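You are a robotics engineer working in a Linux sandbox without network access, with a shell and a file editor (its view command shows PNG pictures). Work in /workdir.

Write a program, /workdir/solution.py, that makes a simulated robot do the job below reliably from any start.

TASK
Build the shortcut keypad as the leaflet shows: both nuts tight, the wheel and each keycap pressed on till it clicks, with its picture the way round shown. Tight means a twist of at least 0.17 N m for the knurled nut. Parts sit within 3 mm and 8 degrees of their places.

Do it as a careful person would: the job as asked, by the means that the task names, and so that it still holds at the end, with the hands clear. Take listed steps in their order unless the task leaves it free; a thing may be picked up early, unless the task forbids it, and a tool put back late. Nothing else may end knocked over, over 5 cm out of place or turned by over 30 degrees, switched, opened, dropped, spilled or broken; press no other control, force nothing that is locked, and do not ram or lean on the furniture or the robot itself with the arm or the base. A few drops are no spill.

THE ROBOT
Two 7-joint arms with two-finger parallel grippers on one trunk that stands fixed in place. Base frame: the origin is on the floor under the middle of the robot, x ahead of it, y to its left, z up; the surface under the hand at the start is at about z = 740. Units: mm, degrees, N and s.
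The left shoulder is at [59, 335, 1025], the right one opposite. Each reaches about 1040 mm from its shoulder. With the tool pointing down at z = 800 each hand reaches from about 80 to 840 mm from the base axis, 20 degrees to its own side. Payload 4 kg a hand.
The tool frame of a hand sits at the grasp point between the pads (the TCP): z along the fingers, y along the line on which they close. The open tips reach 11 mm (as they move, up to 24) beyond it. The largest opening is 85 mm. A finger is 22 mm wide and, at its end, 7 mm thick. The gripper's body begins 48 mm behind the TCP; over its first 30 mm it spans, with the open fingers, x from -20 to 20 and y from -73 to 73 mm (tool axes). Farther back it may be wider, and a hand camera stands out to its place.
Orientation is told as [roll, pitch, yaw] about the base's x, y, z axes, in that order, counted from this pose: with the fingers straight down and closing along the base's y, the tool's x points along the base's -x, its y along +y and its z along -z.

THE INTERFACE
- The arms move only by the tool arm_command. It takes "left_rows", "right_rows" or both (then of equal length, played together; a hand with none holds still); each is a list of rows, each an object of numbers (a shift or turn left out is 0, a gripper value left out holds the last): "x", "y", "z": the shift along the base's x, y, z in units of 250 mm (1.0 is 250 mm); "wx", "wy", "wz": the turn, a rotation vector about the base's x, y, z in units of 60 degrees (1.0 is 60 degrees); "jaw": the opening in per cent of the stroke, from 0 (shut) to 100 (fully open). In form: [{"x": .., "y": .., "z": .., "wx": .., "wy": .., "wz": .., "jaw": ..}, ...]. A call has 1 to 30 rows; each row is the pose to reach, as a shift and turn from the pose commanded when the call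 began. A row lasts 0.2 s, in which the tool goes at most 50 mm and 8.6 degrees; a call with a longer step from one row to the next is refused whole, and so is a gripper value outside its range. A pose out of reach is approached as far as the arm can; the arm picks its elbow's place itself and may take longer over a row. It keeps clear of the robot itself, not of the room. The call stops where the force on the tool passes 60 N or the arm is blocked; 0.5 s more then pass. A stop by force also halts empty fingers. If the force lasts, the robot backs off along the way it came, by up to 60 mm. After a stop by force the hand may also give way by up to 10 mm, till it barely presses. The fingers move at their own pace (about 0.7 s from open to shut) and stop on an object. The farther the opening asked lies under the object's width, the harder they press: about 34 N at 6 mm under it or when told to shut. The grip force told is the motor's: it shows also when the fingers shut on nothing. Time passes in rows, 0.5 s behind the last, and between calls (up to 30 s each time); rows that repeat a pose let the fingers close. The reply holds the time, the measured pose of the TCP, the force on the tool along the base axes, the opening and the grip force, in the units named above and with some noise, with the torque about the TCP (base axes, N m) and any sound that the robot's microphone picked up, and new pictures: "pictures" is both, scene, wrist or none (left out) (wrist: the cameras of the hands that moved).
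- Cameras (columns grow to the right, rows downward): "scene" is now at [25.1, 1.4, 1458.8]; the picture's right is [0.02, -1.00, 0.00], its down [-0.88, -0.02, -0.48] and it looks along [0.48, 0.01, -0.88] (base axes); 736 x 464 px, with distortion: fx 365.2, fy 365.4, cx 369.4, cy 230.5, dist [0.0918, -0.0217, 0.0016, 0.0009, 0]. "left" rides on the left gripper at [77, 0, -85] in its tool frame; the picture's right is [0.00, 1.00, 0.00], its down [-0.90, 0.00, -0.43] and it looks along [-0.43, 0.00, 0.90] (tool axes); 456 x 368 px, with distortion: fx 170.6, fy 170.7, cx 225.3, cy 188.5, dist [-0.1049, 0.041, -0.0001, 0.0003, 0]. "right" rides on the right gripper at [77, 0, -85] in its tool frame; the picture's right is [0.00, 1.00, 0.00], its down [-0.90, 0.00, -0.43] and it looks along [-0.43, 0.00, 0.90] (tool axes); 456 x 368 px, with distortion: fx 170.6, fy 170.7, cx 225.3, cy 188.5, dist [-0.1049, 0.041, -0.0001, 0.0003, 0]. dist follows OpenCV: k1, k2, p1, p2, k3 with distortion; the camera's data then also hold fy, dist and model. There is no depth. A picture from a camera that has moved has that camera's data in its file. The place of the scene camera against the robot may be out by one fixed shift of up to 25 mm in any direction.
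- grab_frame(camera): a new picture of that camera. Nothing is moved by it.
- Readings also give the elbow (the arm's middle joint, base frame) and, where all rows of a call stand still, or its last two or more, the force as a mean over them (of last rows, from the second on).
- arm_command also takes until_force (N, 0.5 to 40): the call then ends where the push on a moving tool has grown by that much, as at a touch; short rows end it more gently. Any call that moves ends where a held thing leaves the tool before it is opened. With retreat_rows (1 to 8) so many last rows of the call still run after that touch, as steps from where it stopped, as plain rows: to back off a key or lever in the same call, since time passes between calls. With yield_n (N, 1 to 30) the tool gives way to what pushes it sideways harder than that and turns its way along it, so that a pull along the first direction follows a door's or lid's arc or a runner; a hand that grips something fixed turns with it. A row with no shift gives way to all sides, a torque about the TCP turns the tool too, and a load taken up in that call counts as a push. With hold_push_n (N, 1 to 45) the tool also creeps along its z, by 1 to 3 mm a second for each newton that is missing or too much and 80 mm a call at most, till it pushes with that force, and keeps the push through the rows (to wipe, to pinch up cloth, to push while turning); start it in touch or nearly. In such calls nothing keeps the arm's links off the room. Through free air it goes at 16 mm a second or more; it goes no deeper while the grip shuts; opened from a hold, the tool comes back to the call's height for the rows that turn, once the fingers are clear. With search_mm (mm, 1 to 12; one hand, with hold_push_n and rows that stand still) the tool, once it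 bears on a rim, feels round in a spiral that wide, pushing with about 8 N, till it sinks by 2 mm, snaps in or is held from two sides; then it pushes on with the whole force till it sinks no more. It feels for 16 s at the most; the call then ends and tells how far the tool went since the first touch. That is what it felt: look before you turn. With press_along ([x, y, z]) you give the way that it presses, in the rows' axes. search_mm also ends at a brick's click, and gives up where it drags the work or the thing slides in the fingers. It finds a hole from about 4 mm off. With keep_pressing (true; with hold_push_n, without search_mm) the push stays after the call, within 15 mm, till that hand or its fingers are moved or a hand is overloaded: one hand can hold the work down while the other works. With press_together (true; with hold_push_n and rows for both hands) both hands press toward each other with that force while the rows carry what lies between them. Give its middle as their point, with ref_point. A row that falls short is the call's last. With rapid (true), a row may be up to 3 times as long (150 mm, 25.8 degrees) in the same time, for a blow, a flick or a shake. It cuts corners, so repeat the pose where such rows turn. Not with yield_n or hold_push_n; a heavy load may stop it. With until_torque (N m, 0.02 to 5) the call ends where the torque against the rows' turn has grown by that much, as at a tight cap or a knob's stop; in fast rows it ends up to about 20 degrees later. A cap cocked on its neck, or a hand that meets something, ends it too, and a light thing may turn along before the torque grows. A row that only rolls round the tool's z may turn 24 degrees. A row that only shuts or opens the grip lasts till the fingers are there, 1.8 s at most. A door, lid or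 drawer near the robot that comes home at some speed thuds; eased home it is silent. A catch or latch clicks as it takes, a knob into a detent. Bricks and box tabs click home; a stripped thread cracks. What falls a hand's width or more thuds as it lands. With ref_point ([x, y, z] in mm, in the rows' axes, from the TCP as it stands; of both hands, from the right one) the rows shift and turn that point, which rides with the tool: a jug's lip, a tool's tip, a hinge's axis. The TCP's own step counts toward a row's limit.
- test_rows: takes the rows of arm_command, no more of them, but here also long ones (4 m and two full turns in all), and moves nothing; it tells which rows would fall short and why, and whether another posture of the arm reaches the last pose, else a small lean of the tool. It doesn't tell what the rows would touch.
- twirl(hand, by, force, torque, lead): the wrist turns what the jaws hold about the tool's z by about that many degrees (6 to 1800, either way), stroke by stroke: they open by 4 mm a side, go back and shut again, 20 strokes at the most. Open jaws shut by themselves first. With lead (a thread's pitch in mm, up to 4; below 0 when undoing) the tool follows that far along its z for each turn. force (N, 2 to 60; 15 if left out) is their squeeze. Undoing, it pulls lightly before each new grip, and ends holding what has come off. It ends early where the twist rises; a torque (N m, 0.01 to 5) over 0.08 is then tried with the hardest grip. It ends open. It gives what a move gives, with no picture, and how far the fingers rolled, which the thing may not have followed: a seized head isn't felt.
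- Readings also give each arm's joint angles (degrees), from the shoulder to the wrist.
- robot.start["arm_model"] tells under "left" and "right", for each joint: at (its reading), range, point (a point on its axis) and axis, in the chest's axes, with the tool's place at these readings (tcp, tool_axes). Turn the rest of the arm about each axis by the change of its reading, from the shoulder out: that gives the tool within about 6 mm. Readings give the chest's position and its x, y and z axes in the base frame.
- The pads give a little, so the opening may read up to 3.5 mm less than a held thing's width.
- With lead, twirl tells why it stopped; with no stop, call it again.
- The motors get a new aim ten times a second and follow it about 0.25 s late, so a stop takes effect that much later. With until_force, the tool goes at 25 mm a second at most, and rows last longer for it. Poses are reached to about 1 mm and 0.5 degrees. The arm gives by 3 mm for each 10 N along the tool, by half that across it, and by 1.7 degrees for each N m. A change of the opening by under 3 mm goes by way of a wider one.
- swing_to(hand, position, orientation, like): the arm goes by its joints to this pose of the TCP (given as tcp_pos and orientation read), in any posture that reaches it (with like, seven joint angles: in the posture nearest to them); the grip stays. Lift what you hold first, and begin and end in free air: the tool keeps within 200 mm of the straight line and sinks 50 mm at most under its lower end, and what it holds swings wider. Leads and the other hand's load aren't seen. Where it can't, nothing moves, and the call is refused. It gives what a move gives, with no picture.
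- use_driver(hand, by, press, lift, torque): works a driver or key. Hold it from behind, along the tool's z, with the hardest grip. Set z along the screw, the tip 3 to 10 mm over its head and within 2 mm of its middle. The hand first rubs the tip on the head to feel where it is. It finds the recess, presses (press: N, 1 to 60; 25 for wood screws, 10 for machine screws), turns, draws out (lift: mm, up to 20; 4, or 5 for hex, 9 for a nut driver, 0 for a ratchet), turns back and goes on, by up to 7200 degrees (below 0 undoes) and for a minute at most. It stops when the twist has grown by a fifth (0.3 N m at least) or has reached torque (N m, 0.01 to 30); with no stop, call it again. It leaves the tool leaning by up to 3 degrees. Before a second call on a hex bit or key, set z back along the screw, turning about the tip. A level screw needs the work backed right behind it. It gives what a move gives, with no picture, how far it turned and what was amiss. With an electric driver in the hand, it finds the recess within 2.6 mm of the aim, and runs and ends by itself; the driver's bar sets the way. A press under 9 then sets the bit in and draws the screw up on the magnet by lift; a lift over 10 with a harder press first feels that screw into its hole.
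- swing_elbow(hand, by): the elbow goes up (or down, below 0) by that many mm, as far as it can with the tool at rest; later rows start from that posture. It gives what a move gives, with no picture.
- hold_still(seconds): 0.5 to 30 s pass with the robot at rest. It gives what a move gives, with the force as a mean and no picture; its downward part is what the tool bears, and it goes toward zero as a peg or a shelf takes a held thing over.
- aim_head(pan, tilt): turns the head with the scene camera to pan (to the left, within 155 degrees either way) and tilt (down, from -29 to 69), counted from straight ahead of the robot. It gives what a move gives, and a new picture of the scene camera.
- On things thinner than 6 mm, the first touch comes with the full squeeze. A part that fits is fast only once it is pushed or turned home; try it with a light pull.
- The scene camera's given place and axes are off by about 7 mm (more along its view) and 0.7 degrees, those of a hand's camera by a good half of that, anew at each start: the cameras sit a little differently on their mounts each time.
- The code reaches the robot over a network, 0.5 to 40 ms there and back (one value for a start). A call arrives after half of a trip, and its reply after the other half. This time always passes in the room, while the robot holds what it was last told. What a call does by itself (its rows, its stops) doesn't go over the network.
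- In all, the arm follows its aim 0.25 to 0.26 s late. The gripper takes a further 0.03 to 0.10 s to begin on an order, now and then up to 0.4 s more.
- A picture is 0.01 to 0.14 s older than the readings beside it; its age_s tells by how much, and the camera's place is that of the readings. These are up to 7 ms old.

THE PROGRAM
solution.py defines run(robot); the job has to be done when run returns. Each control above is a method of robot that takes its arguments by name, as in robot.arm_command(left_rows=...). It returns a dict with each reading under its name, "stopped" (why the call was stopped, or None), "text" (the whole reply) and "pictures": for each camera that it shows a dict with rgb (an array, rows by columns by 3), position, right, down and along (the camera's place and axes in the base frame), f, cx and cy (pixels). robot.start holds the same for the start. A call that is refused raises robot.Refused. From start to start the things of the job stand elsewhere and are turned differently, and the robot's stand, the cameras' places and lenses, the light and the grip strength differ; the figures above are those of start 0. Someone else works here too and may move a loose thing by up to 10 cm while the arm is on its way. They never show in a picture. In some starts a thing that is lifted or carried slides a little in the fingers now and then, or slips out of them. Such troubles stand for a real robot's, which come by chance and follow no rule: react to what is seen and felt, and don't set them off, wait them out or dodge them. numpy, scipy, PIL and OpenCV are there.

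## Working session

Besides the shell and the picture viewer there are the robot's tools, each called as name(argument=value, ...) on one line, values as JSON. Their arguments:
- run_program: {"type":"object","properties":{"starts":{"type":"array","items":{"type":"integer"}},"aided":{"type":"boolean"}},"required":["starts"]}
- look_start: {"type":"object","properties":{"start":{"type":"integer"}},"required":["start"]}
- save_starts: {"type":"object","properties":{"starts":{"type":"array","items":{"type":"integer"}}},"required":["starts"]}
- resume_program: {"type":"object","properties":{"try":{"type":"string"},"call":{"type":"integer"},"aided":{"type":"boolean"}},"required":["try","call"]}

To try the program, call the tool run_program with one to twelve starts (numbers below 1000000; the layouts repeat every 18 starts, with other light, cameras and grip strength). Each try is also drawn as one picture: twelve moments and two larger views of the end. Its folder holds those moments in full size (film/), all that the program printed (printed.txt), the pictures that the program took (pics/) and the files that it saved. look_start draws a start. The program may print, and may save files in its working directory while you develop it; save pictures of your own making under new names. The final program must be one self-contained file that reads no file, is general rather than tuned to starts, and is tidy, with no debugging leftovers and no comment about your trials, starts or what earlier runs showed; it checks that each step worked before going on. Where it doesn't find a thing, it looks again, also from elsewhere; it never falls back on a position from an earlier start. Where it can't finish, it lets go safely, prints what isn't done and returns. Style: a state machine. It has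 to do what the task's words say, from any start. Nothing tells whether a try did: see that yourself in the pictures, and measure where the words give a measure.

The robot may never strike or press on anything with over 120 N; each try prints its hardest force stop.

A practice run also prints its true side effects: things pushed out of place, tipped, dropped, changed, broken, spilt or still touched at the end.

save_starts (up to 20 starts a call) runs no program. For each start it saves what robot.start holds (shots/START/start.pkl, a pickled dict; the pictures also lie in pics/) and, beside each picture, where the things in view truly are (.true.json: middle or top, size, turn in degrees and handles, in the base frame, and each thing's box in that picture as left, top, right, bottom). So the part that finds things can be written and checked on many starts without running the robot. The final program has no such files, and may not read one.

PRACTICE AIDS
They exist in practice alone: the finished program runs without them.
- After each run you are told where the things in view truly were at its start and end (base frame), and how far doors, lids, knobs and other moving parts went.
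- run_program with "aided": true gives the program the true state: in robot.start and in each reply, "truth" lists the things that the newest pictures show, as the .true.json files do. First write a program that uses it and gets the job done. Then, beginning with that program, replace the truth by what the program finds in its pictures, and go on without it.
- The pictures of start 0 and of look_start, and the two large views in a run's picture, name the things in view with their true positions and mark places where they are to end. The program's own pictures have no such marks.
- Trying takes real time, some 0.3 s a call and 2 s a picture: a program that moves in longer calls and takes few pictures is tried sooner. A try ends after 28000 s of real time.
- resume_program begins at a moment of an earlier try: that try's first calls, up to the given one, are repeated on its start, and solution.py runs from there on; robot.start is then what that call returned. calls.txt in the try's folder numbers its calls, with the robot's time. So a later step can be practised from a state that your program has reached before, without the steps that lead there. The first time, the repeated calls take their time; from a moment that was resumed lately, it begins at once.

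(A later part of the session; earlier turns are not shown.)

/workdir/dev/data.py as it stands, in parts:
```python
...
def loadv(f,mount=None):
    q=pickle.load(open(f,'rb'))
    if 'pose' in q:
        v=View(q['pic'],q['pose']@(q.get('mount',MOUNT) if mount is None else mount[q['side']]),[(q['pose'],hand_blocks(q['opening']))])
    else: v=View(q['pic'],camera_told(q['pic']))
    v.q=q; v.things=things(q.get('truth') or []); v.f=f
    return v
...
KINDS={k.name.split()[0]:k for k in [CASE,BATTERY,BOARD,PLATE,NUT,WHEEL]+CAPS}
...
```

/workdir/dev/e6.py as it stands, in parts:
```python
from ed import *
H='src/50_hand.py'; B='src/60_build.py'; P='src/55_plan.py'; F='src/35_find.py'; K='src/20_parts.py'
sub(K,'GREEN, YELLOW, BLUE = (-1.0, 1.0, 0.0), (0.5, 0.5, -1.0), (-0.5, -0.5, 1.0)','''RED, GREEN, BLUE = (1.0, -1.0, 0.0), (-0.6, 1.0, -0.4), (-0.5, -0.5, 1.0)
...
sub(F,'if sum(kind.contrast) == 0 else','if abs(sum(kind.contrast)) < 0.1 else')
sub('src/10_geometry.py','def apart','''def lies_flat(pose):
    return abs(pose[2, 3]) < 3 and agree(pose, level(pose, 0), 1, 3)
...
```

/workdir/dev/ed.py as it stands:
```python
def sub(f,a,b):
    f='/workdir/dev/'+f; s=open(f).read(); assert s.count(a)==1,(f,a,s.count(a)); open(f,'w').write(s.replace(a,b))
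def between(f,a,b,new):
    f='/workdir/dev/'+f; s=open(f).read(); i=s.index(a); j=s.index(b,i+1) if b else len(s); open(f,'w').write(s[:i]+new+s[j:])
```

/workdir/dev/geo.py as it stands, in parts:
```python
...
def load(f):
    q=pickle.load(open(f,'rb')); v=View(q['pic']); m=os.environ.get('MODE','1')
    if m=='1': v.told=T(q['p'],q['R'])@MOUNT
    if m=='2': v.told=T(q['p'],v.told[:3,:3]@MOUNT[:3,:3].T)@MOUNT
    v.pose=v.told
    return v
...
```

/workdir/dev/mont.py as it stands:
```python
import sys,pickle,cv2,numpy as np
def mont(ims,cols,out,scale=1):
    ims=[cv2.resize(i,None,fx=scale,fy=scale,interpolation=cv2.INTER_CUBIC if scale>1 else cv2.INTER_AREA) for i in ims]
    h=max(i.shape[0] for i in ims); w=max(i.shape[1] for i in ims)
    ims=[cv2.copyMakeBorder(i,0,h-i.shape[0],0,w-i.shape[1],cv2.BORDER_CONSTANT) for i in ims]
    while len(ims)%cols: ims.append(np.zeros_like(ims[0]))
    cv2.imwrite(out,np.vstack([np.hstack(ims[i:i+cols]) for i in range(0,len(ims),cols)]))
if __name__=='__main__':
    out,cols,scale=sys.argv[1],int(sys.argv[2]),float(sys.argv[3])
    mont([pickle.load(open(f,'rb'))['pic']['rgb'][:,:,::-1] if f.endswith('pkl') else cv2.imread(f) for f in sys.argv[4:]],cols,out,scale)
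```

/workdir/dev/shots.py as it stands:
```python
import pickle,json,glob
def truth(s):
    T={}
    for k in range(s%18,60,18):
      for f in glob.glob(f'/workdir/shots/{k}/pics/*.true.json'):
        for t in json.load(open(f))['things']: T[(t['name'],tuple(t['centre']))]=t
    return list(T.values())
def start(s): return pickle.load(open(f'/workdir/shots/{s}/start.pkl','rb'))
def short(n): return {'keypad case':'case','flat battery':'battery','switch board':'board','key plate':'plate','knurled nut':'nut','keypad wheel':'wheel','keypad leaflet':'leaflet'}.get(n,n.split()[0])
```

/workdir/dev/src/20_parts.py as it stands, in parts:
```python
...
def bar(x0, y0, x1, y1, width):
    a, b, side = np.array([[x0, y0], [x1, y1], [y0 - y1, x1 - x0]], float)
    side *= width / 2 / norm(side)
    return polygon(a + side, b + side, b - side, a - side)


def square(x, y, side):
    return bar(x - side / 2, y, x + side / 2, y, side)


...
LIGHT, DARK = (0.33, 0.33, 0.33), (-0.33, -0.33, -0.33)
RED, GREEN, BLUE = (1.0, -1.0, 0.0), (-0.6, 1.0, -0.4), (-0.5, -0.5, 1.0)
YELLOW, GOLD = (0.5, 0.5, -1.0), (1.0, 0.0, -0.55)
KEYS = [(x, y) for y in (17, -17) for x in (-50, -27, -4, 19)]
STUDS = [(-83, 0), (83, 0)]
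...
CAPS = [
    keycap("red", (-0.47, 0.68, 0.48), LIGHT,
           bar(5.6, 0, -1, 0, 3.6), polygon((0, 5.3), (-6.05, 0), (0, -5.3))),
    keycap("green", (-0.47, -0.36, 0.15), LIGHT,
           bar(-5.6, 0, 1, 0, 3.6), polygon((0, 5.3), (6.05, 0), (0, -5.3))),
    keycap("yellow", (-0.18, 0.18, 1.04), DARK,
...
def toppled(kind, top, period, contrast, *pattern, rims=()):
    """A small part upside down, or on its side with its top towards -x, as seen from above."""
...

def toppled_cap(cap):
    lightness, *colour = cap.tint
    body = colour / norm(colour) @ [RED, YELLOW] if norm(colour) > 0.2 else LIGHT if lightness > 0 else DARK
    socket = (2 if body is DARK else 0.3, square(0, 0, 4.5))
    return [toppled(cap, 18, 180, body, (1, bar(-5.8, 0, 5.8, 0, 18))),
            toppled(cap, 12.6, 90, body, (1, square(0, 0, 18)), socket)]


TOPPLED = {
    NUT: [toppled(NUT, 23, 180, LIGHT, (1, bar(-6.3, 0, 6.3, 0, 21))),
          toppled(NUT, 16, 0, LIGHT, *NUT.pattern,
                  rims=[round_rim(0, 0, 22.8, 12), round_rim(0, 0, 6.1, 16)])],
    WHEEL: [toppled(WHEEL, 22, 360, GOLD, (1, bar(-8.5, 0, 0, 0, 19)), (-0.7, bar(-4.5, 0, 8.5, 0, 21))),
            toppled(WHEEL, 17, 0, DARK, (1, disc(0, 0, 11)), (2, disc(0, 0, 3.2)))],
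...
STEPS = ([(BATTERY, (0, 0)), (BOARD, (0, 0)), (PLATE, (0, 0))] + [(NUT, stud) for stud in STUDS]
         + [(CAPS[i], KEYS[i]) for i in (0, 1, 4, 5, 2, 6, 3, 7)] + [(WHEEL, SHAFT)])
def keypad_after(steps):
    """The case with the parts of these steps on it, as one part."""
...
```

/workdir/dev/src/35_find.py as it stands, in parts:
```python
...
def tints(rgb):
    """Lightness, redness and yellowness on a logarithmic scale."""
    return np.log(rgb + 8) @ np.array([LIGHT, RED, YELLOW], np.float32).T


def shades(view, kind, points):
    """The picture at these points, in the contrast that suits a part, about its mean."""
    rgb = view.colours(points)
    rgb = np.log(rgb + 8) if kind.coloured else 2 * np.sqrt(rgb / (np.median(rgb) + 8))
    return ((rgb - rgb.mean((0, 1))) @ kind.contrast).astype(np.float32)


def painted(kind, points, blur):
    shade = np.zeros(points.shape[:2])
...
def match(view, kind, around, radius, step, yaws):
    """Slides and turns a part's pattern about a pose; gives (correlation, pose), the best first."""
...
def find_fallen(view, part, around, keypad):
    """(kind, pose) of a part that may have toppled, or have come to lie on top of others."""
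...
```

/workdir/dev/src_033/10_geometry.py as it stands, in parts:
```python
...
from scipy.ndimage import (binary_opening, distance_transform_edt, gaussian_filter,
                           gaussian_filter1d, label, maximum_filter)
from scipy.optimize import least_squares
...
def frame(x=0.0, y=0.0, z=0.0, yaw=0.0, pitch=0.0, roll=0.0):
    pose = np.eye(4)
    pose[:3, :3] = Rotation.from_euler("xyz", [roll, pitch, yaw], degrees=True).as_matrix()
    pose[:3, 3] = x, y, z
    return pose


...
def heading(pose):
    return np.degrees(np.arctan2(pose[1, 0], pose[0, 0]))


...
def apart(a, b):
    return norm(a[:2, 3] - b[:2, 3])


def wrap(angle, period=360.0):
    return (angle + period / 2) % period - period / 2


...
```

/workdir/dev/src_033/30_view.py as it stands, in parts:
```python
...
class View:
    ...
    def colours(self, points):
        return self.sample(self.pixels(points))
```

View /tmp/a.png

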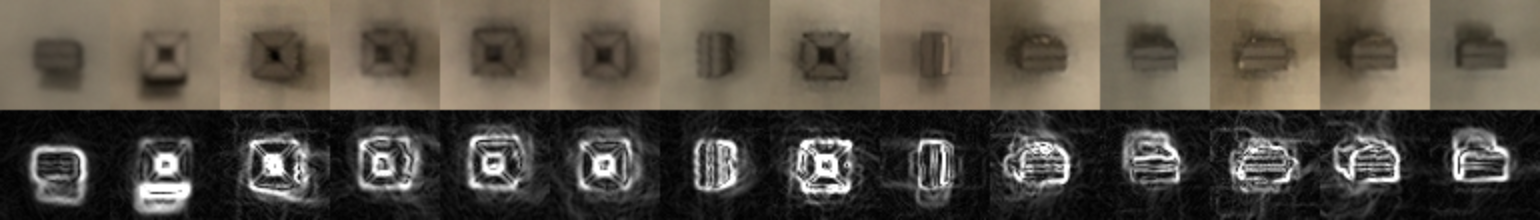

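```bash
cd /workdir/dev; cp -r src src_037; cat > ttop2.py <<'E'
from data import *
from multiprocessing import Pool
cv2.setNumThreads(1)
def one(l):
    f,n,ti,c,yaw=l; v=loadv(f); v.screens.append((v.q['keypad']@frame(z=6),keypad_after(STEPS[:v.q['done']]).blocks))
    k=KINDS[n]; c=frame(*c[:2],0,yaw+(0 if k in CAPS else 90))
    kk,p=find_fallen(v,k,v.q['pose']@frame(-40),v.q['keypad'])
    got=None if kk is None else 90*([k]+TOPPLED[k]).index(kk)
    return n,ti,'%d:%s'%(apart(c,v.q['pose']@frame(-77)),'-' if kk is None else '%s%.0f/%.0f'%('' if got==ti else '!%d!'%got,apart(c,p),wrap(heading(inv(c)@p),90)))
L=[l for l in pickle.load(open('top.pkl','rb')) if l[1] in sys.argv[1] or sys.argv[1]=='all']
R=Pool(2).map(one,L)
for key in sorted({r[:2] for r in R}): print(*key,*[r[2] for r in R if r[:2]==key])
E
export OMP_NUM_THREADS=1 OPENBLAS_NUM_THREADS=1; python3 ttop2.py all; python3 - <<'E'
from ed import *
sub('src/20_parts.py','''KEYS = [''','''EDGY = (1.0, 1.0, 1.0)      # not the shade counts, but how sharply it changes
KEYS = [''')
between('src/20_parts.py','def toppled_cap','\n\nTOPPLED','''def toppled_cap(cap):
    lightness, *colour = cap.tint
    if norm(colour) < 0.2 and lightness < 0:        # a black face shines as light as the table
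        return [toppled(cap, 18, 180, EDGY, (1, bar(-7.5, 0, 7.5, 0, 21))),
                toppled(cap, 12.6, 90, EDGY, (1, square(0, 0, 21)), (0.5, square(0, 0, 15)), (1, square(0, 0, 8)))]
    body = colour / norm(colour) @ [RED, YELLOW] if norm(colour) > 0.2 else LIGHT
    return [toppled(cap, 18, 180, body, (1, bar(-5.8, 0, 5.8, 0, 18))),
            toppled(cap, 12.6, 90, body, (1, square(0, 0, 18)), (0.3, square(0, 0, 4.5)))]
''')
sub('src/35_find.py','''    rgb = view.colours(points)
    rgb = np.log''','''    rgb = view.colours(points)
    if kind.contrast is EDGY:
        step = norm(points[1, 0] - points[0, 0])
        slope = gaussian_gradient_magnitude(tints(rgb)[..., 0], 0.6 / step) / step
        return gaussian_filter((slope / 0.05).clip(0.3, 1), 0.8 / step).astype(np.float32) / 2
    rgb = np.log''')
sub('src/10_geometry.py','gaussian_filter1d, label,','gaussian_filter1d, gaussian_gradient_magnitude, label,')
E
echo; python3 ttop2.py black
```

```text
black 90 35:!180!4/2 77:11/1 33:!180!4/1 78:11/2 38:!180!3/9 10:2/-3 7:2/-1 39:!180!1/-4 3:3/3 3:3/2 47:- 43:!180!11/-22 17:- 40:!180!4/6 8:!180!4/8 49:- 42:!180!11/-36 17:- 41:!180!4/7 8:!180!4/7 46:12/-30 41:!180!133/-8 43:!180!5/6 40:!180!5/5 40:!180!4/4 39:!180!5/2 43:!180!5/5
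black 180 35:1/1 76:!90!15/-5 30:2/-6 41:2/5 49:2/3 44:4/-13 44:5/-1 40:1/2 49:3/3 42:2/-2 51:2/3 40:0/2 33:4/8 8:2/3 34:1/-0 4:1/-4
blue 90 49:1/-0 7:0/1 38:1/-0 7:0/-0 37:1/-2 5:1/-0
blue 180 37:1/-2 7:1/0
green 90 43:2/-2 56:1/1 44:2/-3 65:2/2 44:2/-4 64:2/1 43:2/-2 63:1/1 42:2/-3 56:2/-0 34:1/-0 76:!180!1/2 38:1/-0 78:!180!1/-1 36:1/-1 7:0/-0
green 180 35:0/0 76:2/-0 12:1/0 7:0/0
nut 90 37:3/-2 76:1/-1 38:3/-3 79:3/-9 24:2/2 4:2/4 40:2/0 8:2/0
nut 180 35:1/-25 76:0/15 36:1/4 75:0/14
orange 90 38:1/2 6:0/0
purple 90 39:2/0 7:0/0
purple 180 60:1/-1 6:1/1
red 90 40:1/0 7:0/-2
red 117 28:!180!0/4 7:!180!0/0
red 180 37:- 6:1/1
wheel 90 38:3/-2 76:!180!10/-8 35:!0!124/-20 78:!0!73/-0 7:2/-2 7:2/-2
wheel 180 36:2/15 74:3/13
white 90 41:1/1 79:1/0 33:0/-0 75:1/-2 38:0/1 8:0/0 37:1/1 6:1/0
white 117 33:!180!1/2 6:!180!0/-2
white 180 35:0/-0 78:1/-1 41:0/-0 6:0/0 35:1/-0 7:1/-0
yellow 90 23:0/4 6:0/-2

black 90 35:143/-31 77:!180!10/-2 33:141/-32 78:!180!10/-2 38:!180!1/-3 10:- 7:- 39:- 3:- 3:- 47:- 43:- 17:- 40:- 8:7/-1 49:- 42:- 17:- 41:- 8:6/2 46:- 41:- 43:- 40:7/-5 40:- 39:- 43:-
black 180 35:- 76:!90!14/2 30:- 41:- 49:- 44:- 44:- 40:- 49:- 42:- 51:- 40:- 33:- 8:- 34:- 4:-
```

```bash
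cd /workdir/dev; cat > t3.py <<'E'
from data import *
import data
cv2.setNumThreads(1)
L=[l for l in pickle.load(open('top.pkl','rb')) if l[1]=='black']
V=[(loadv(f),ti,frame(*c[:2],0,yaw)) for f,n,ti,c,yaw in L]
V=[x for x in V if apart(x[2],x[0].q['pose']@frame(-77))<55]
old=data.shades
for lo,hi,bl,wd in ((.015,.05,1.5,0),(.01,.03,1.5,0),(.01,.03,2,0),(.005,.02,1.5,0),(.01,.03,1.5,.5),(.01,.03,1.5,1),(.01,.04,1.2,1),(.01,.03,1.5,2)):
    def sh(view,kind,points):
        step = norm(points[1, 0] - points[0, 0]); l=tints(view.colours(points))[..., 0]
        slope = gaussian_gradient_magnitude(l, 0.6 / step) / step
        return (gaussian_filter(slope.clip(lo, hi)/hi, bl / step)/2-wd*(l-l.mean())).astype(np.float32)
    data.shades=sh
    K=[toppled(CAPS[5],18,180,EDGY,(1,bar(-7.5,0,7.5,0,21))),toppled(CAPS[5],12.6,90,EDGY,(1,square(0,0,22)))]
    E=[]
    for v,ti,c in V:
        r=[(m[0][0],m[0][1],90+90*i) for i,k in enumerate(K) for m in [match(v,k,c,16,.8,np.arange(0,k.period,10))] if m]
        s,p,g=max(r,key=lambda a:a[0]); E.append((s,apart(p,c),abs(wrap(heading(inv(c)@p),90)),g==ti))
    E=np.array(E); print(lo,hi,bl,wd,'score',np.percentile(E[:,0],[0,20,50]),'pos',np.percentile(E[:,1],[50,80,100]),'yaw',np.percentile(E[:,2],[50,80,100]),'class',E[:,3].mean().round(2))
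E
python3 t3.py
```

```text
0.015 0.05 1.5 0 score [0.55 0.61 0.66] pos [4.89 7.59 9.77] yaw [10. 20. 30.] class 0.3
0.01 0.03 1.5 0 score [0.5  0.56 0.58] pos [ 7.18  8.01 10.88] yaw [10. 22. 40.] class 0.48
0.01 0.03 2 0 score [0.5  0.55 0.6 ] pos [ 5.09  7.38 10.88] yaw [10. 20. 40.] class 0.4
0.005 0.02 1.5 0 score [0.46 0.52 0.56] pos [ 7.46 11.66 17.55] yaw [10. 30. 40.] class 0.55
0.01 0.03 1.5 0.5 score [0.64 0.7  0.76] pos [ 3.39  5.42 10.4 ] yaw [10. 20. 40.] class 0.62
0.01 0.03 1.5 1 score [0.69 0.72 0.78] pos [ 3.39  5.17 10.67] yaw [10. 12. 40.] class 0.8
0.01 0.04 1.2 1 score [0.68 0.72 0.78] pos [ 3.39  5.17 10.4 ] yaw [10. 12. 40.] class 0.75
0.01 0.03 1.5 2 score [0.67 0.71 0.78] pos [ 3.39  5.17 11.14] yaw [10. 10. 40.] class 0.85
```

```bash
cd /workdir/dev; cat > t3.py <<'E'
from data import *
import data
cv2.setNumThreads(1)
L=[l for l in pickle.load(open('top.pkl','rb')) if l[1]=='black']
V=[(loadv(f),ti,frame(*c[:2],0,yaw)) for f,n,ti,c,yaw in L]
V=[x for x in V if apart(x[2],x[0].q['pose']@frame(-77))<55]
for hi,wd,ins,L,W in ((.06,0,.4,12,18),(.1,0,.4,12,18),(.1,0,.2,12,18),(.06,.5,.6,12,18),(.06,1,.6,12,18),(.06,1,.8,12,18),(.04,.5,.6,12,18),(.06,.5,.6,11,17.5),(.06,.5,.4,11,17.5)):
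    def sh(view,kind,points):
        step = norm(points[1, 0] - points[0, 0]); l=tints(view.colours(points))[..., 0]
        slope = gaussian_gradient_magnitude(l, 0.5 / step) / step
        return (np.tanh(slope/hi)/2-wd*(l-l.mean())).astype(np.float32)
    data.shades=sh
    K=[toppled(CAPS[5],18,180,EDGY,(1,bar(-L/2-1,0,L/2+1,0,W+2)),(ins,bar(-L/2+1,0,L/2-1,0,W-2))),toppled(CAPS[5],12.6,90,EDGY,(1,square(0,0,20)),(ins,square(0,0,16)),(1.2,square(0,0,7)))]
    E=[]
    for v,ti,c in V:
        r=[(m[0][0],m[0][1],90+90*i) for i,k in enumerate(K) for m in [match(v,k,c,16,.8,np.arange(0,k.period,5))] if m]
        s,p,g=max(r,key=lambda a:a[0]); E.append((s,apart(p,c),abs(wrap(heading(inv(c)@p),90)),g==ti))
    E=np.array(E); print(hi,wd,ins,L,'score',np.percentile(E[:,0],[0,20,50]),'pos',np.percentile(E[:,1],[50,80,100]),'yaw',np.percentile(E[:,2],[50,80,100]),'class',E[:,3].mean().round(2))
E
python3 t3.py
```

```text
0.06 0 0.4 12 score [0.44 0.48 0.51] pos [5.77 7.56 9.12] yaw [ 5.  6. 35.] class 0.57
0.1 0 0.4 12 score [0.44 0.5  0.54] pos [2.09 6.84 9.12] yaw [ 0.  5. 20.] class 0.72Traceback (most recent call last):
  File "/workdir/dev/t3.py", line 17, in <module>
    s,p,g=max(r,key=lambda a:a[0]); E.append((s,apart(p,c),abs(wrap(heading(inv(c)@p),90)),g==ti))
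          ~~~^^^^^^^^^^^^^^^^^^^^^
ValueError: max() iterable argument is empty
```

```bash
cd /workdir/dev; cp src_037/* src/; wc -l src/*; cat mk.py; cat src/60_build.py
```

```text
  109 src/10_geometry.py
  220 src/20_parts.py
   36 src/30_view.py
  250 src/35_find.py
   88 src/40_survey.py
  160 src/50_hand.py
  211 src/55_plan.py
  482 src/60_build.py
 1556 total
"""mk.py [final] [stop=N] [resume=path/b###.pkl]"""
import sys,glob,pickle
s=''.join(open(f).read() for f in sorted(glob.glob('/workdir/dev/src/*.py')))
o=dict(a.split('=') for a in sys.argv[1:] if '=' in a)
if 'final' not in sys.argv:
    s+=open('/workdir/dev/hooks.py').read()+'\nSTOP=%s\nRESUME=%s\n'%(o.get('stop',99),'_pk.loads(%r)'%open(o['resume'],'rb').read() if 'resume' in o else None)
    if 'extra' in o: s+=open(o['extra']).read()
compile(s,'s','exec'); open('/workdir/solution.py','w').write(s)


# ---------------------------------------------------------------- the state machine

PATIENCE = 400      # states that one step may take; a setback counts for twenty
TWISTS = (0.19, 0.2, 0.22, 0.25)    # N m tried on a nut in turn; weak fingers slip at the higher ones


class Build:
    """Each state is a method that returns the next state."""

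    def __init__(self, robot):
        self.robot = robot
        self.hands = [Hand(robot, "left"), Hand(robot, "right")]
        self.hand = self.hands[0]
        self.planner = Planner(self.hands)
        self.head_shift = np.eye(4)     # corrects the place told for the head camera
        self.landmark = None            # a part that a hand has just measured, for that correction
        self.fitted = []                # the steps that are finished
        self.step = STEPS[0]            # the one in hand
        self.patience = PATIENCE
        self.model = keypad_after([])   # the keypad as it looks now
        self.keypad = None              # and its pose
        self.kind = None                # the part being handled
        self.leads = []                 # places to look for it
        self.pose = None                # where it lies
        self.home = None                # where it last lay flat on the table
        self.mishap = None              # where the hand was at this step's last setback
        self.tried = []                 # the grasps and lookouts of this step
        self.duds = []                  # where the part was seen but was not to be had
        self.turn, self.lean = 0, 0     # the hand's yaw and pitch against the part
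        self.held = None                # its pose in the hand
        self.yaw = 0                    # its yaw on the keypad
        self.misses = 0                 # how often it did not go in
        self.on_stud = False            # whether a nut may be on its stud
        self.rolled = 0.0               # how far a nut has been run down

    def run(self):
        state = self.survey
        while state and self.patience > 0:
            self.patience -= 1
            try:
                state = state()
            except (Setback, self.robot.Refused) as trouble:
                print(f"setback: {trouble}")
                self.patience -= 20
                state = self.recover
        self.finish()

    # ---- helpers

    def open_steps(self):
        return [step for step in STEPS if step not in self.fitted]

    def place(self):
        """The pose that the part is to have; None if it is only to be moved or righted."""
        if self.kind is not self.step[0]:
            return None
        return self.keypad @ frame(*self.step[1], self.kind.seat)

    def travel(self, goal, jaw=None, hand=None):
        hand = hand or self.hand
        if hand.aim[2] < min(TRAVEL, goal[2, 3]) - 6:
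            hand.to_height(min(TRAVEL, goal[2, 3]))
        if tilt(hand.pose) > 2:
            hand.move(level(hand.pose, hand.aim[2]))
        balls = loaded(self.kind) if hand.holding else hand_balls(max(hand.opening, jaw or 0))
        hand.follow(self.planner.route(hand, goal, balls), jaw)

    def haul(self, goal):
        stations = self.planner.haul(self.hand, self.kind, self.held, goal, self.keypad)
        self.hand.to_height(stations[0, 2], pace=8)
        self.hand.follow(stations)

    def park(self, but=None):
        for hand in self.hands:
            if hand is not but and norm(hand.aim - hand.rest[:3, 3]) > 20:
                self.travel(hand.rest, hand=hand)

    def look_for_part(self, around):
        """Looks where the part lies, and after a mishap also how; tells whether it is seen."""
        view = self.hand.look()
        kind = self.step[0] if self.kind.toppled else self.kind
        view.screens += self.planner.scene.leaflet
        view.screens += [(dud @ frame(z=9), kind.bulk(9)) for dud in self.duds
                         if sum(apart(dud, other) < 15 for other in self.duds) > 3]
        if kind is not self.model:
            spare = 0 if kind.blocks else 6     # hides the small parts that are on the keypad
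            view.screens.append((self.keypad @ frame(z=spare), self.model.blocks))
        if kind is not self.model and self.mishap is not None:
            seen, self.pose = find_fallen(view, kind, around, self.keypad)
            self.kind = seen or kind
        else:
            self.pose = None if kind.long else find(view, kind, around, 30)
            self.pose = find(view, kind, around, 110) if self.pose is None else self.pose
        return self.pose is not None

    def look_at_keypad(self, model):
        """Gives views of the keypad from one side after another, and measures it in each."""
        hand = self.hand
        spot = moved(self.keypad, [self.step[1][0] / 3, 0, TRAVEL])
        poses = [frame(*spot, heading(hand.pose) + turn) @ frame(ahead)
                 for ahead, turn in product((45, 0), (0, 45, -45, 90, -90, 180))]
        poses.sort(key=lambda pose: max(self.planner.strain(hand, pose, hand_balls(70)), 2))
        for pose in poses[:3]:
            self.travel(pose, 70)
            view = hand.look()
            seen = find(view, model, self.keypad, 110, 24)
            if seen is not None:
                self.keypad = seen
                yield view

    def reach_down(self, grasp):
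        """Brings the open fingers to both sides of a part, gently at the end."""
        hand = self.hand
        hand.move(grasp @ frame(z=50))
        for lift, pace in ((5, 25), (0, 1.5), (0, 1)):
            if not hand.stopped and hand.pose[2, 3] > grasp[2, 3] + 1.2:
                hand.move(grasp @ frame(z=lift), pace, until_force=3)
        if hand.pose[2, 3] > grasp[2, 3] + 3:
            raise Setback(f"the fingers met something on their way to the {self.kind.name}")

    def lower(self, pose, height, pace=25, force=3):
        """Lowers the held part over a pose until it bears; gives the height that it has reached."""
        hand = self.hand
        goal = level(pose, height) @ inv(self.held)
        if norm(goal[:2, 3] - hand.aim[:2]) > 1.5 or norm(turn_between(hand.pose, goal)) > 1.5:
            hand.move(frame(z=hand.aim[2] - goal[2, 3]) @ goal)
        hand.move(goal, pace, until_force=force)
        return self.height()

    def height(self):
        return (self.hand.pose @ self.held)[2, 3]

    def let_go(self):
        hand = self.hand
        if hand.push > 4:
            hand.stay(int(hand.push / 4), hold_push_n=3)
        if hand.holding:
            hand.stay(jaw=hand.opening + SLACK)

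    def set_down(self, pose):
        self.haul(pose @ inv(self.held))
        self.lower(pose, 8)
        self.lower(pose, -3, pace=1.5)
        self.let_go()

    # ---- states: finding

    def survey(self):
        """Looks over the table with the hands out of the way."""
        self.park()
        pan = (0, 12, -12)[(PATIENCE - self.patience) // 20 % 3]
        picture = self.robot.aim_head(pan=pan, tilt=55)["pictures"]["scene"]
        loose = dict.fromkeys(kind for kind, _ in self.open_steps() if kind.blocks)
        scene = Survey(View(picture, self.head_shift @ camera_pose(picture)),
                       {self.model: self.keypad, **loose})
        if self.landmark and self.landmark[0] in scene.parts:
            (kind, pose), self.landmark = self.landmark, None
            self.head_shift = frame(*(pose - scene.parts[kind])[:2, 3]) @ self.head_shift
            return self.survey
        if self.planner.scene:
            scene.spots += [spot for spot in self.planner.scene.spots
                            if scene.value(scene.margin, spot[0][:3, 3]) < 9]
        self.planner = Planner(self.hands, scene)
        if self.model not in scene.parts:
            raise Setback("the case is not seen")
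        seen = scene.parts[self.model]
        if self.keypad is None or not agree(self.keypad, seen, 15, 4):
            self.keypad = seen
        return self.choose

    def choose(self):
        """Takes up the next step, or first moves a keypad that the hands can hardly reach."""
        scene = self.planner.scene
        self.step = self.open_steps()[0]
        self.kind = self.step[0]
        if (self.planner.awkwardness(self.model, self.keypad) > DETOUR
                and next(self.planner.free_places(self.model), None) is not None):
            self.kind = self.model
        spots = sorted(scene.spots if self.kind.tint else [],
                       key=lambda spot: norm((spot[1] - self.kind.tint) * [0.4, 1, 1]))
        sweep = [frame(*point) for point in scene.points[30::70, ::70][scene.table[30::70, ::70]]]
        sweep.sort(key=lambda spot: apart(spot, self.keypad))
        self.leads = [spot for spot, _ in spots[:6]] + sweep
        if self.mishap is not None:
            self.leads.insert(0, self.mishap)
        self.pose = scene.parts.get(self.kind)
        return self.search if self.pose is None else self.aim

    def calibrate(self):
        """Learns how the hand's camera sits by looking at one long part from all sides."""
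        hand, parts = self.hand, self.planner.scene.parts
        for kind in (kind for kind in (PLATE, self.model, BOARD) if kind in parts):
            tour, sightings = self.planner.tour(hand, parts[kind]), []
            for pose in tour if len(tour) > 2 else []:
                self.travel(pose, 85)
                view = hand.look()
                seen = find(view, kind, parts[kind], 50, 20, (*FLAT, "z"), (-7, 0, 7))
                sightings += [] if seen is None else [(view, seen)]
            if len(sightings) > 2:
                correction, pose, support = mount_correction(sightings, kind)
                if support > 0.45:
                    hand.mount, hand.calibrated = hand.mount @ correction, True
                    self.landmark = kind, pose
                    return self.survey
        raise Setback(f"the pictures of the {hand.side} hand do not agree")

    def search(self):
        """Looks for the part from close by, at one likely place after another."""
        if not self.leads:
            self.duds = []
            raise Setback(f"the {self.kind.name} is not found")
        lead = self.leads.pop(0)
        viewpoint = self.planner.viewpoint(lead)
        if viewpoint is None:
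            return self.search
        _, self.hand, pose = viewpoint
        self.park(but=self.hand)
        if not self.hand.calibrated:
            return self.calibrate
        self.travel(pose if self.mishap is None else frame(z=25) @ pose, 70)
        return self.aim if self.look_for_part(lead) else self.search

    def aim(self):
        """Hovers over the part until two looks agree on where it lies."""
        kind = self.kind
        grip = self.planner.grip(kind, self.pose, self.place(), self.tried)
        if grip is None:
            raise Setback(f"the {kind.name} is out of reach")
        _, self.hand, self.turn, self.lean = grip
        self.park(but=self.hand)
        if not self.hand.calibrated:
            return self.calibrate
        before, jaw = self.pose, kind.grip[1] + SLACK * (2 if kind.toppled else 1)
        self.travel(hover(kind, before, self.turn, self.lean), jaw)
        if not self.look_for_part(before):
            self.tried.append(before @ hold(kind, self.turn, self.lean))
            self.duds.append(before)
            return self.search
        return self.grasp if self.kind is kind and agree(before, self.pose, 3, 8) else self.aim

    # ---- states: handling

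    def grasp(self):
        hand, kind = self.hand, self.kind
        above, grip = hand.pose, hold(kind, self.turn, self.lean)
        self.tried.append(self.pose @ grip)
        self.duds.append(self.pose)
        self.reach_down(self.pose @ grip)
        hand.stay(jaw=0)
        if not -4.5 < hand.opening - kind.grip[1] < 2:
            hand.stay(jaw=max(hand.opening, kind.grip[1]) + SLACK)
            raise Setback(f"the fingers did not close on the {kind.name}")
        self.duds = []
        # The fingers centre and square the part, but leave it where it is along them.
        self.held, self.misses = inv(grip), 0
        self.held[:3, 3] = moved(inv(hand.pose), self.pose[:3, 3]) * [1, 0, 1]
        if lies_flat(self.pose):
            self.home = self.pose
        if self.lean == STOOP:
            hand.to_height(above[2, 3], pace=8)
            hand.move(above)
        elif self.lean or not lies_flat(self.pose):
            hand.to_height(hand.aim[2] + LOW, pace=6)
            hand.move(level(hand.pose, hand.aim[2]))
        return self.set_aside if self.lean or self.place() is None else self.carry

    def set_aside(self):
        """Puts the part where both hands can work on it; a toppled one is tipped onto its next face."""
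        kind, planner = self.kind, self.planner
        held, balls, around = self.held, loaded(kind), planner.neighbours(kind, self.pose)
        if self.lean == TIP[0]:
            held = held @ frame(z=kind.size[2] / 2, pitch=TIP[0] - TIP[1]) @ frame(z=-kind.size[0] / 2)
        for place in planner.free_places(kind):
            for pose in (place, place @ frame(yaw=180)):
                goal = pose @ inv(held)
                if planner.strain(self.hand, goal, balls) < 0.5 and gap(goal, balls, around) > 5:
                    self.held, self.home = held, pose
                    self.set_down(pose)
                    if kind is self.model:
                        self.keypad = pose
                    else:
                        self.mishap = pose
                    return self.survey
        raise Setback(f"there is no room to set the {kind.name} aside")

    def carry(self):
        """Brings the part beside the keypad, and sees from there how the keypad lies now."""
        hand, kind, planner = self.hand, self.kind, self.planner
        goal = planner.goal(hand, kind, self.turn, self.place())
        if goal is None:
            return self.set_aside
        self.yaw = goal[1]
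        over = level(self.place() @ frame(yaw=self.yaw), HIGH) @ inv(self.held)
        approach = planner.approach(hand, kind, over, self.keypad, self.tried)
        if approach is None:
            return self.set_aside
        _, lookout, brink = approach
        self.tried.append(lookout)
        self.haul(lookout)
        hand.move(lookout)
        view = hand.look()
        view.screens.append((hand.pose @ self.held, kind.blocks or kind.bulk(1)))
        before, seen = self.keypad, find(view, self.model, self.keypad, 110, 24)
        if seen is None:
            raise Setback("the keypad is not where it was")
        self.keypad = level((before + seen) / 2, 0) if agree(before, seen, 1.5, 0.8) else seen
        if not agree(before, seen, 10, 8):
            return self.carry
        self.travel(brink)
        return self.insert

    def insert(self):
        """Feels the part into its frame, over its studs or onto its stem."""
        hand, kind = self.hand, self.kind
        place = self.place() @ frame(yaw=self.yaw)
        self.on_stud = kind is NUT
        self.lower(place, kind.entry + 6)
        self.lower(place, kind.entry - 3, pace=1, force=2)
        for radius in (1.8, 2.6):
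            if self.height() > kind.entry - 1.3:
                hand.stir(radius, 4 if kind is WHEEL else 1.5)
        if self.height() > kind.entry - 1.3:
            return self.retry
        return self.start_nut if kind is NUT else self.lay_down if kind.blocks else self.press

    def retry(self):
        """Tries once more after a new look; after that the part may have slid in the fingers."""
        self.misses, self.on_stud = self.misses + 1, False
        if self.misses > 1:
            raise Setback(f"the {self.kind.name} does not go in")
        return self.carry

    def lay_down(self):
        """Lets the battery, the board or the plate down onto its seat."""
        hand, kind = self.hand, self.kind
        hand.to_height(kind.seat - 2 - self.held[2, 3], pace=3, until_force=3)
        if self.height() > kind.seat + 1:
            hand.stir(1, 4)
        if self.height() > kind.seat + 1.3:
            return self.retry
        self.let_go()
        self.keypad = self.keypad @ frame(yaw=self.yaw)
        return self.check

    def press(self):
        """Presses a keycap or the wheel on until it clicks."""
        hand = self.hand
        hand.clicked = False
        for force in (14, 16, 19, 22):
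            if not hand.holding:
                hand.stay(jaw=0)
            hand.stay(8, hold_push_n=force)
            if hand.clicked:
                self.let_go()
            if hand.clicked:
                return self.check
        raise Setback(f"the {self.kind.name} does not click")

    def start_nut(self):
        """Pushes the nut down to where the thread begins."""
        self.hand.stay(8, hold_push_n=4)
        self.pose, self.rolled = self.hand.pose @ self.held, 0.0
        return self.run_down

    def rejoin(self):
        """After a setback, goes back to the stud to feel whether the nut is on it."""
        hand, self.on_stud = self.hand, False
        if next(self.look_at_keypad(self.model), None) is None:
            raise Setback("the keypad is not where it was")
        self.pose, self.rolled = self.place() @ frame(z=5), 0.0
        grip = self.planner.grip(NUT, self.pose, None, hands=[hand])
        if grip is None:
            raise Setback("the stud is out of reach")
        grasp = self.pose @ hold(NUT, grip[2])
        self.travel(level(grasp, TRAVEL + 20), NUT.grip[1] + SLACK)
        self.reach_down(grasp)
        return self.run_down

    def regrip_nut(self, spare=0):
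        """Winds the wrist back, all but a spare angle, and grips anew; gives how far it can then roll."""
        hand = self.hand
        self.let_go()
        axis = frame(*self.pose[:3, 3], hand.neutral(self.pose[:2, 3]))
        first, last = self.planner.stroke(hand, axis @ hold(NUT, 0))
        first -= spare
        hand.roll(first - (hand.yaw - hand.neutral(hand.aim)), 23)
        hand.move(axis @ hold(NUT, first), pace=2)
        hand.stay(jaw=0)
        if not hand.holding:
            raise Setback("the nut is not between the fingers")
        self.on_stud = True
        return first - last

    def run_down(self):
        """One stroke on the nut. The hand pushes down, which keeps the case from turning along."""
        hand = self.hand
        stroke = self.regrip_nut()
        before = hand.pose[2, 3], hand.yaw
        hand.stay(2, hold_push_n=5)
        hand.roll(-stroke, 9, hold_push_n=5, until_torque=0.13)
        self.pose[2, 3] = max(self.pose[2, 3] + hand.pose[2, 3] - before[0], NUT.seat)
        self.rolled += before[1] - hand.yaw
        if self.rolled > 3600:
            self.on_stud = False
            raise Setback("the nut turns without getting tight")
        return self.tighten if hand.stopped else self.run_down

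    def tighten(self):
        """Turns the nut slowly until it bears one twist after another, on other knurls each time."""
        hand, tight = self.hand, False
        for count, twist in enumerate(TWISTS):
            self.regrip_nut(7 * count)
            preload = []
            for _ in range(3):
                hand.stay(hold_push_n=5)
                preload.append(hand.twist)
            hand.roll(-24, 1, hold_push_n=5, until_torque=twist - min(float(np.mean(preload)), 0))
            tight |= "torque" in hand.stopped
        self.let_go()
        self.patience -= 20
        return self.feel_nut if tight else self.run_down

    def feel_nut(self):
        """Feels for the nut's top. One that is tight above its seat has jammed, and is eased back."""
        hand = self.hand
        top = NUT.seat + NUT.size[2] + overhang(12)
        hand.to_height(top + 18)
        hand.stay(jaw=12)
        hand.to_height(top - 4, pace=1.5, until_force=3)
        error = hand.pose[2, 3] - top
        hand.to_height(top + 18)
        if abs(error) < 2.5:
            return self.check
        hand.stay(jaw=NUT.grip[1] + SLACK)
        self.regrip_nut(60)
        hand.roll(60, 6, hold_push_n=5)
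        raise Setback("the nut is not down on its seat")

    # ---- states: checking and ending

    def check(self):
        """Sees whether the new part sits on its place, and the earlier keycaps still do."""
        steps = [step for step in STEPS if step in self.fitted or step is self.step]
        unseen = [step for step in steps if step is self.step or step[0] in CAPS]
        for view in self.look_at_keypad(keypad_after(steps)):
            unseen = [step for step in unseen if not in_place(view, self.keypad, *step)]
            if not unseen:
                break
        self.fitted = [step for step in steps if step not in unseen]
        self.model = keypad_after(self.fitted)
        if unseen:
            raise Setback(f"the {unseen[0][0].name} is not seen on its place")
        self.patience, self.mishap, self.on_stud = PATIENCE, None, False
        self.tried, self.duds = [], []
        return self.survey if self.open_steps() else None

    def free_hand(self):
        """What the hand still carries goes back to where it lay; a nut stays on its stud."""
        self.hand.stay()
        if self.hand.holding and not self.on_stud:
            self.set_down(self.home)
        self.let_go()

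    def recover(self):
        self.mishap = level(self.hand.pose, 0) @ frame(yaw=90)  # a toppled part is next tried crosswise
        self.free_hand()
        return self.rejoin if self.on_stud else self.survey

    def finish(self):
        try:
            self.free_hand()
            self.park()
        except (Setback, self.robot.Refused) as trouble:
            print(f"the hands could not be cleared: {trouble}")
        missing = [kind.name for kind, _ in self.open_steps()]
        print("not done: " + ", ".join(missing) if missing else "the keypad is built")


def run(robot):
    Build(robot).run()
```

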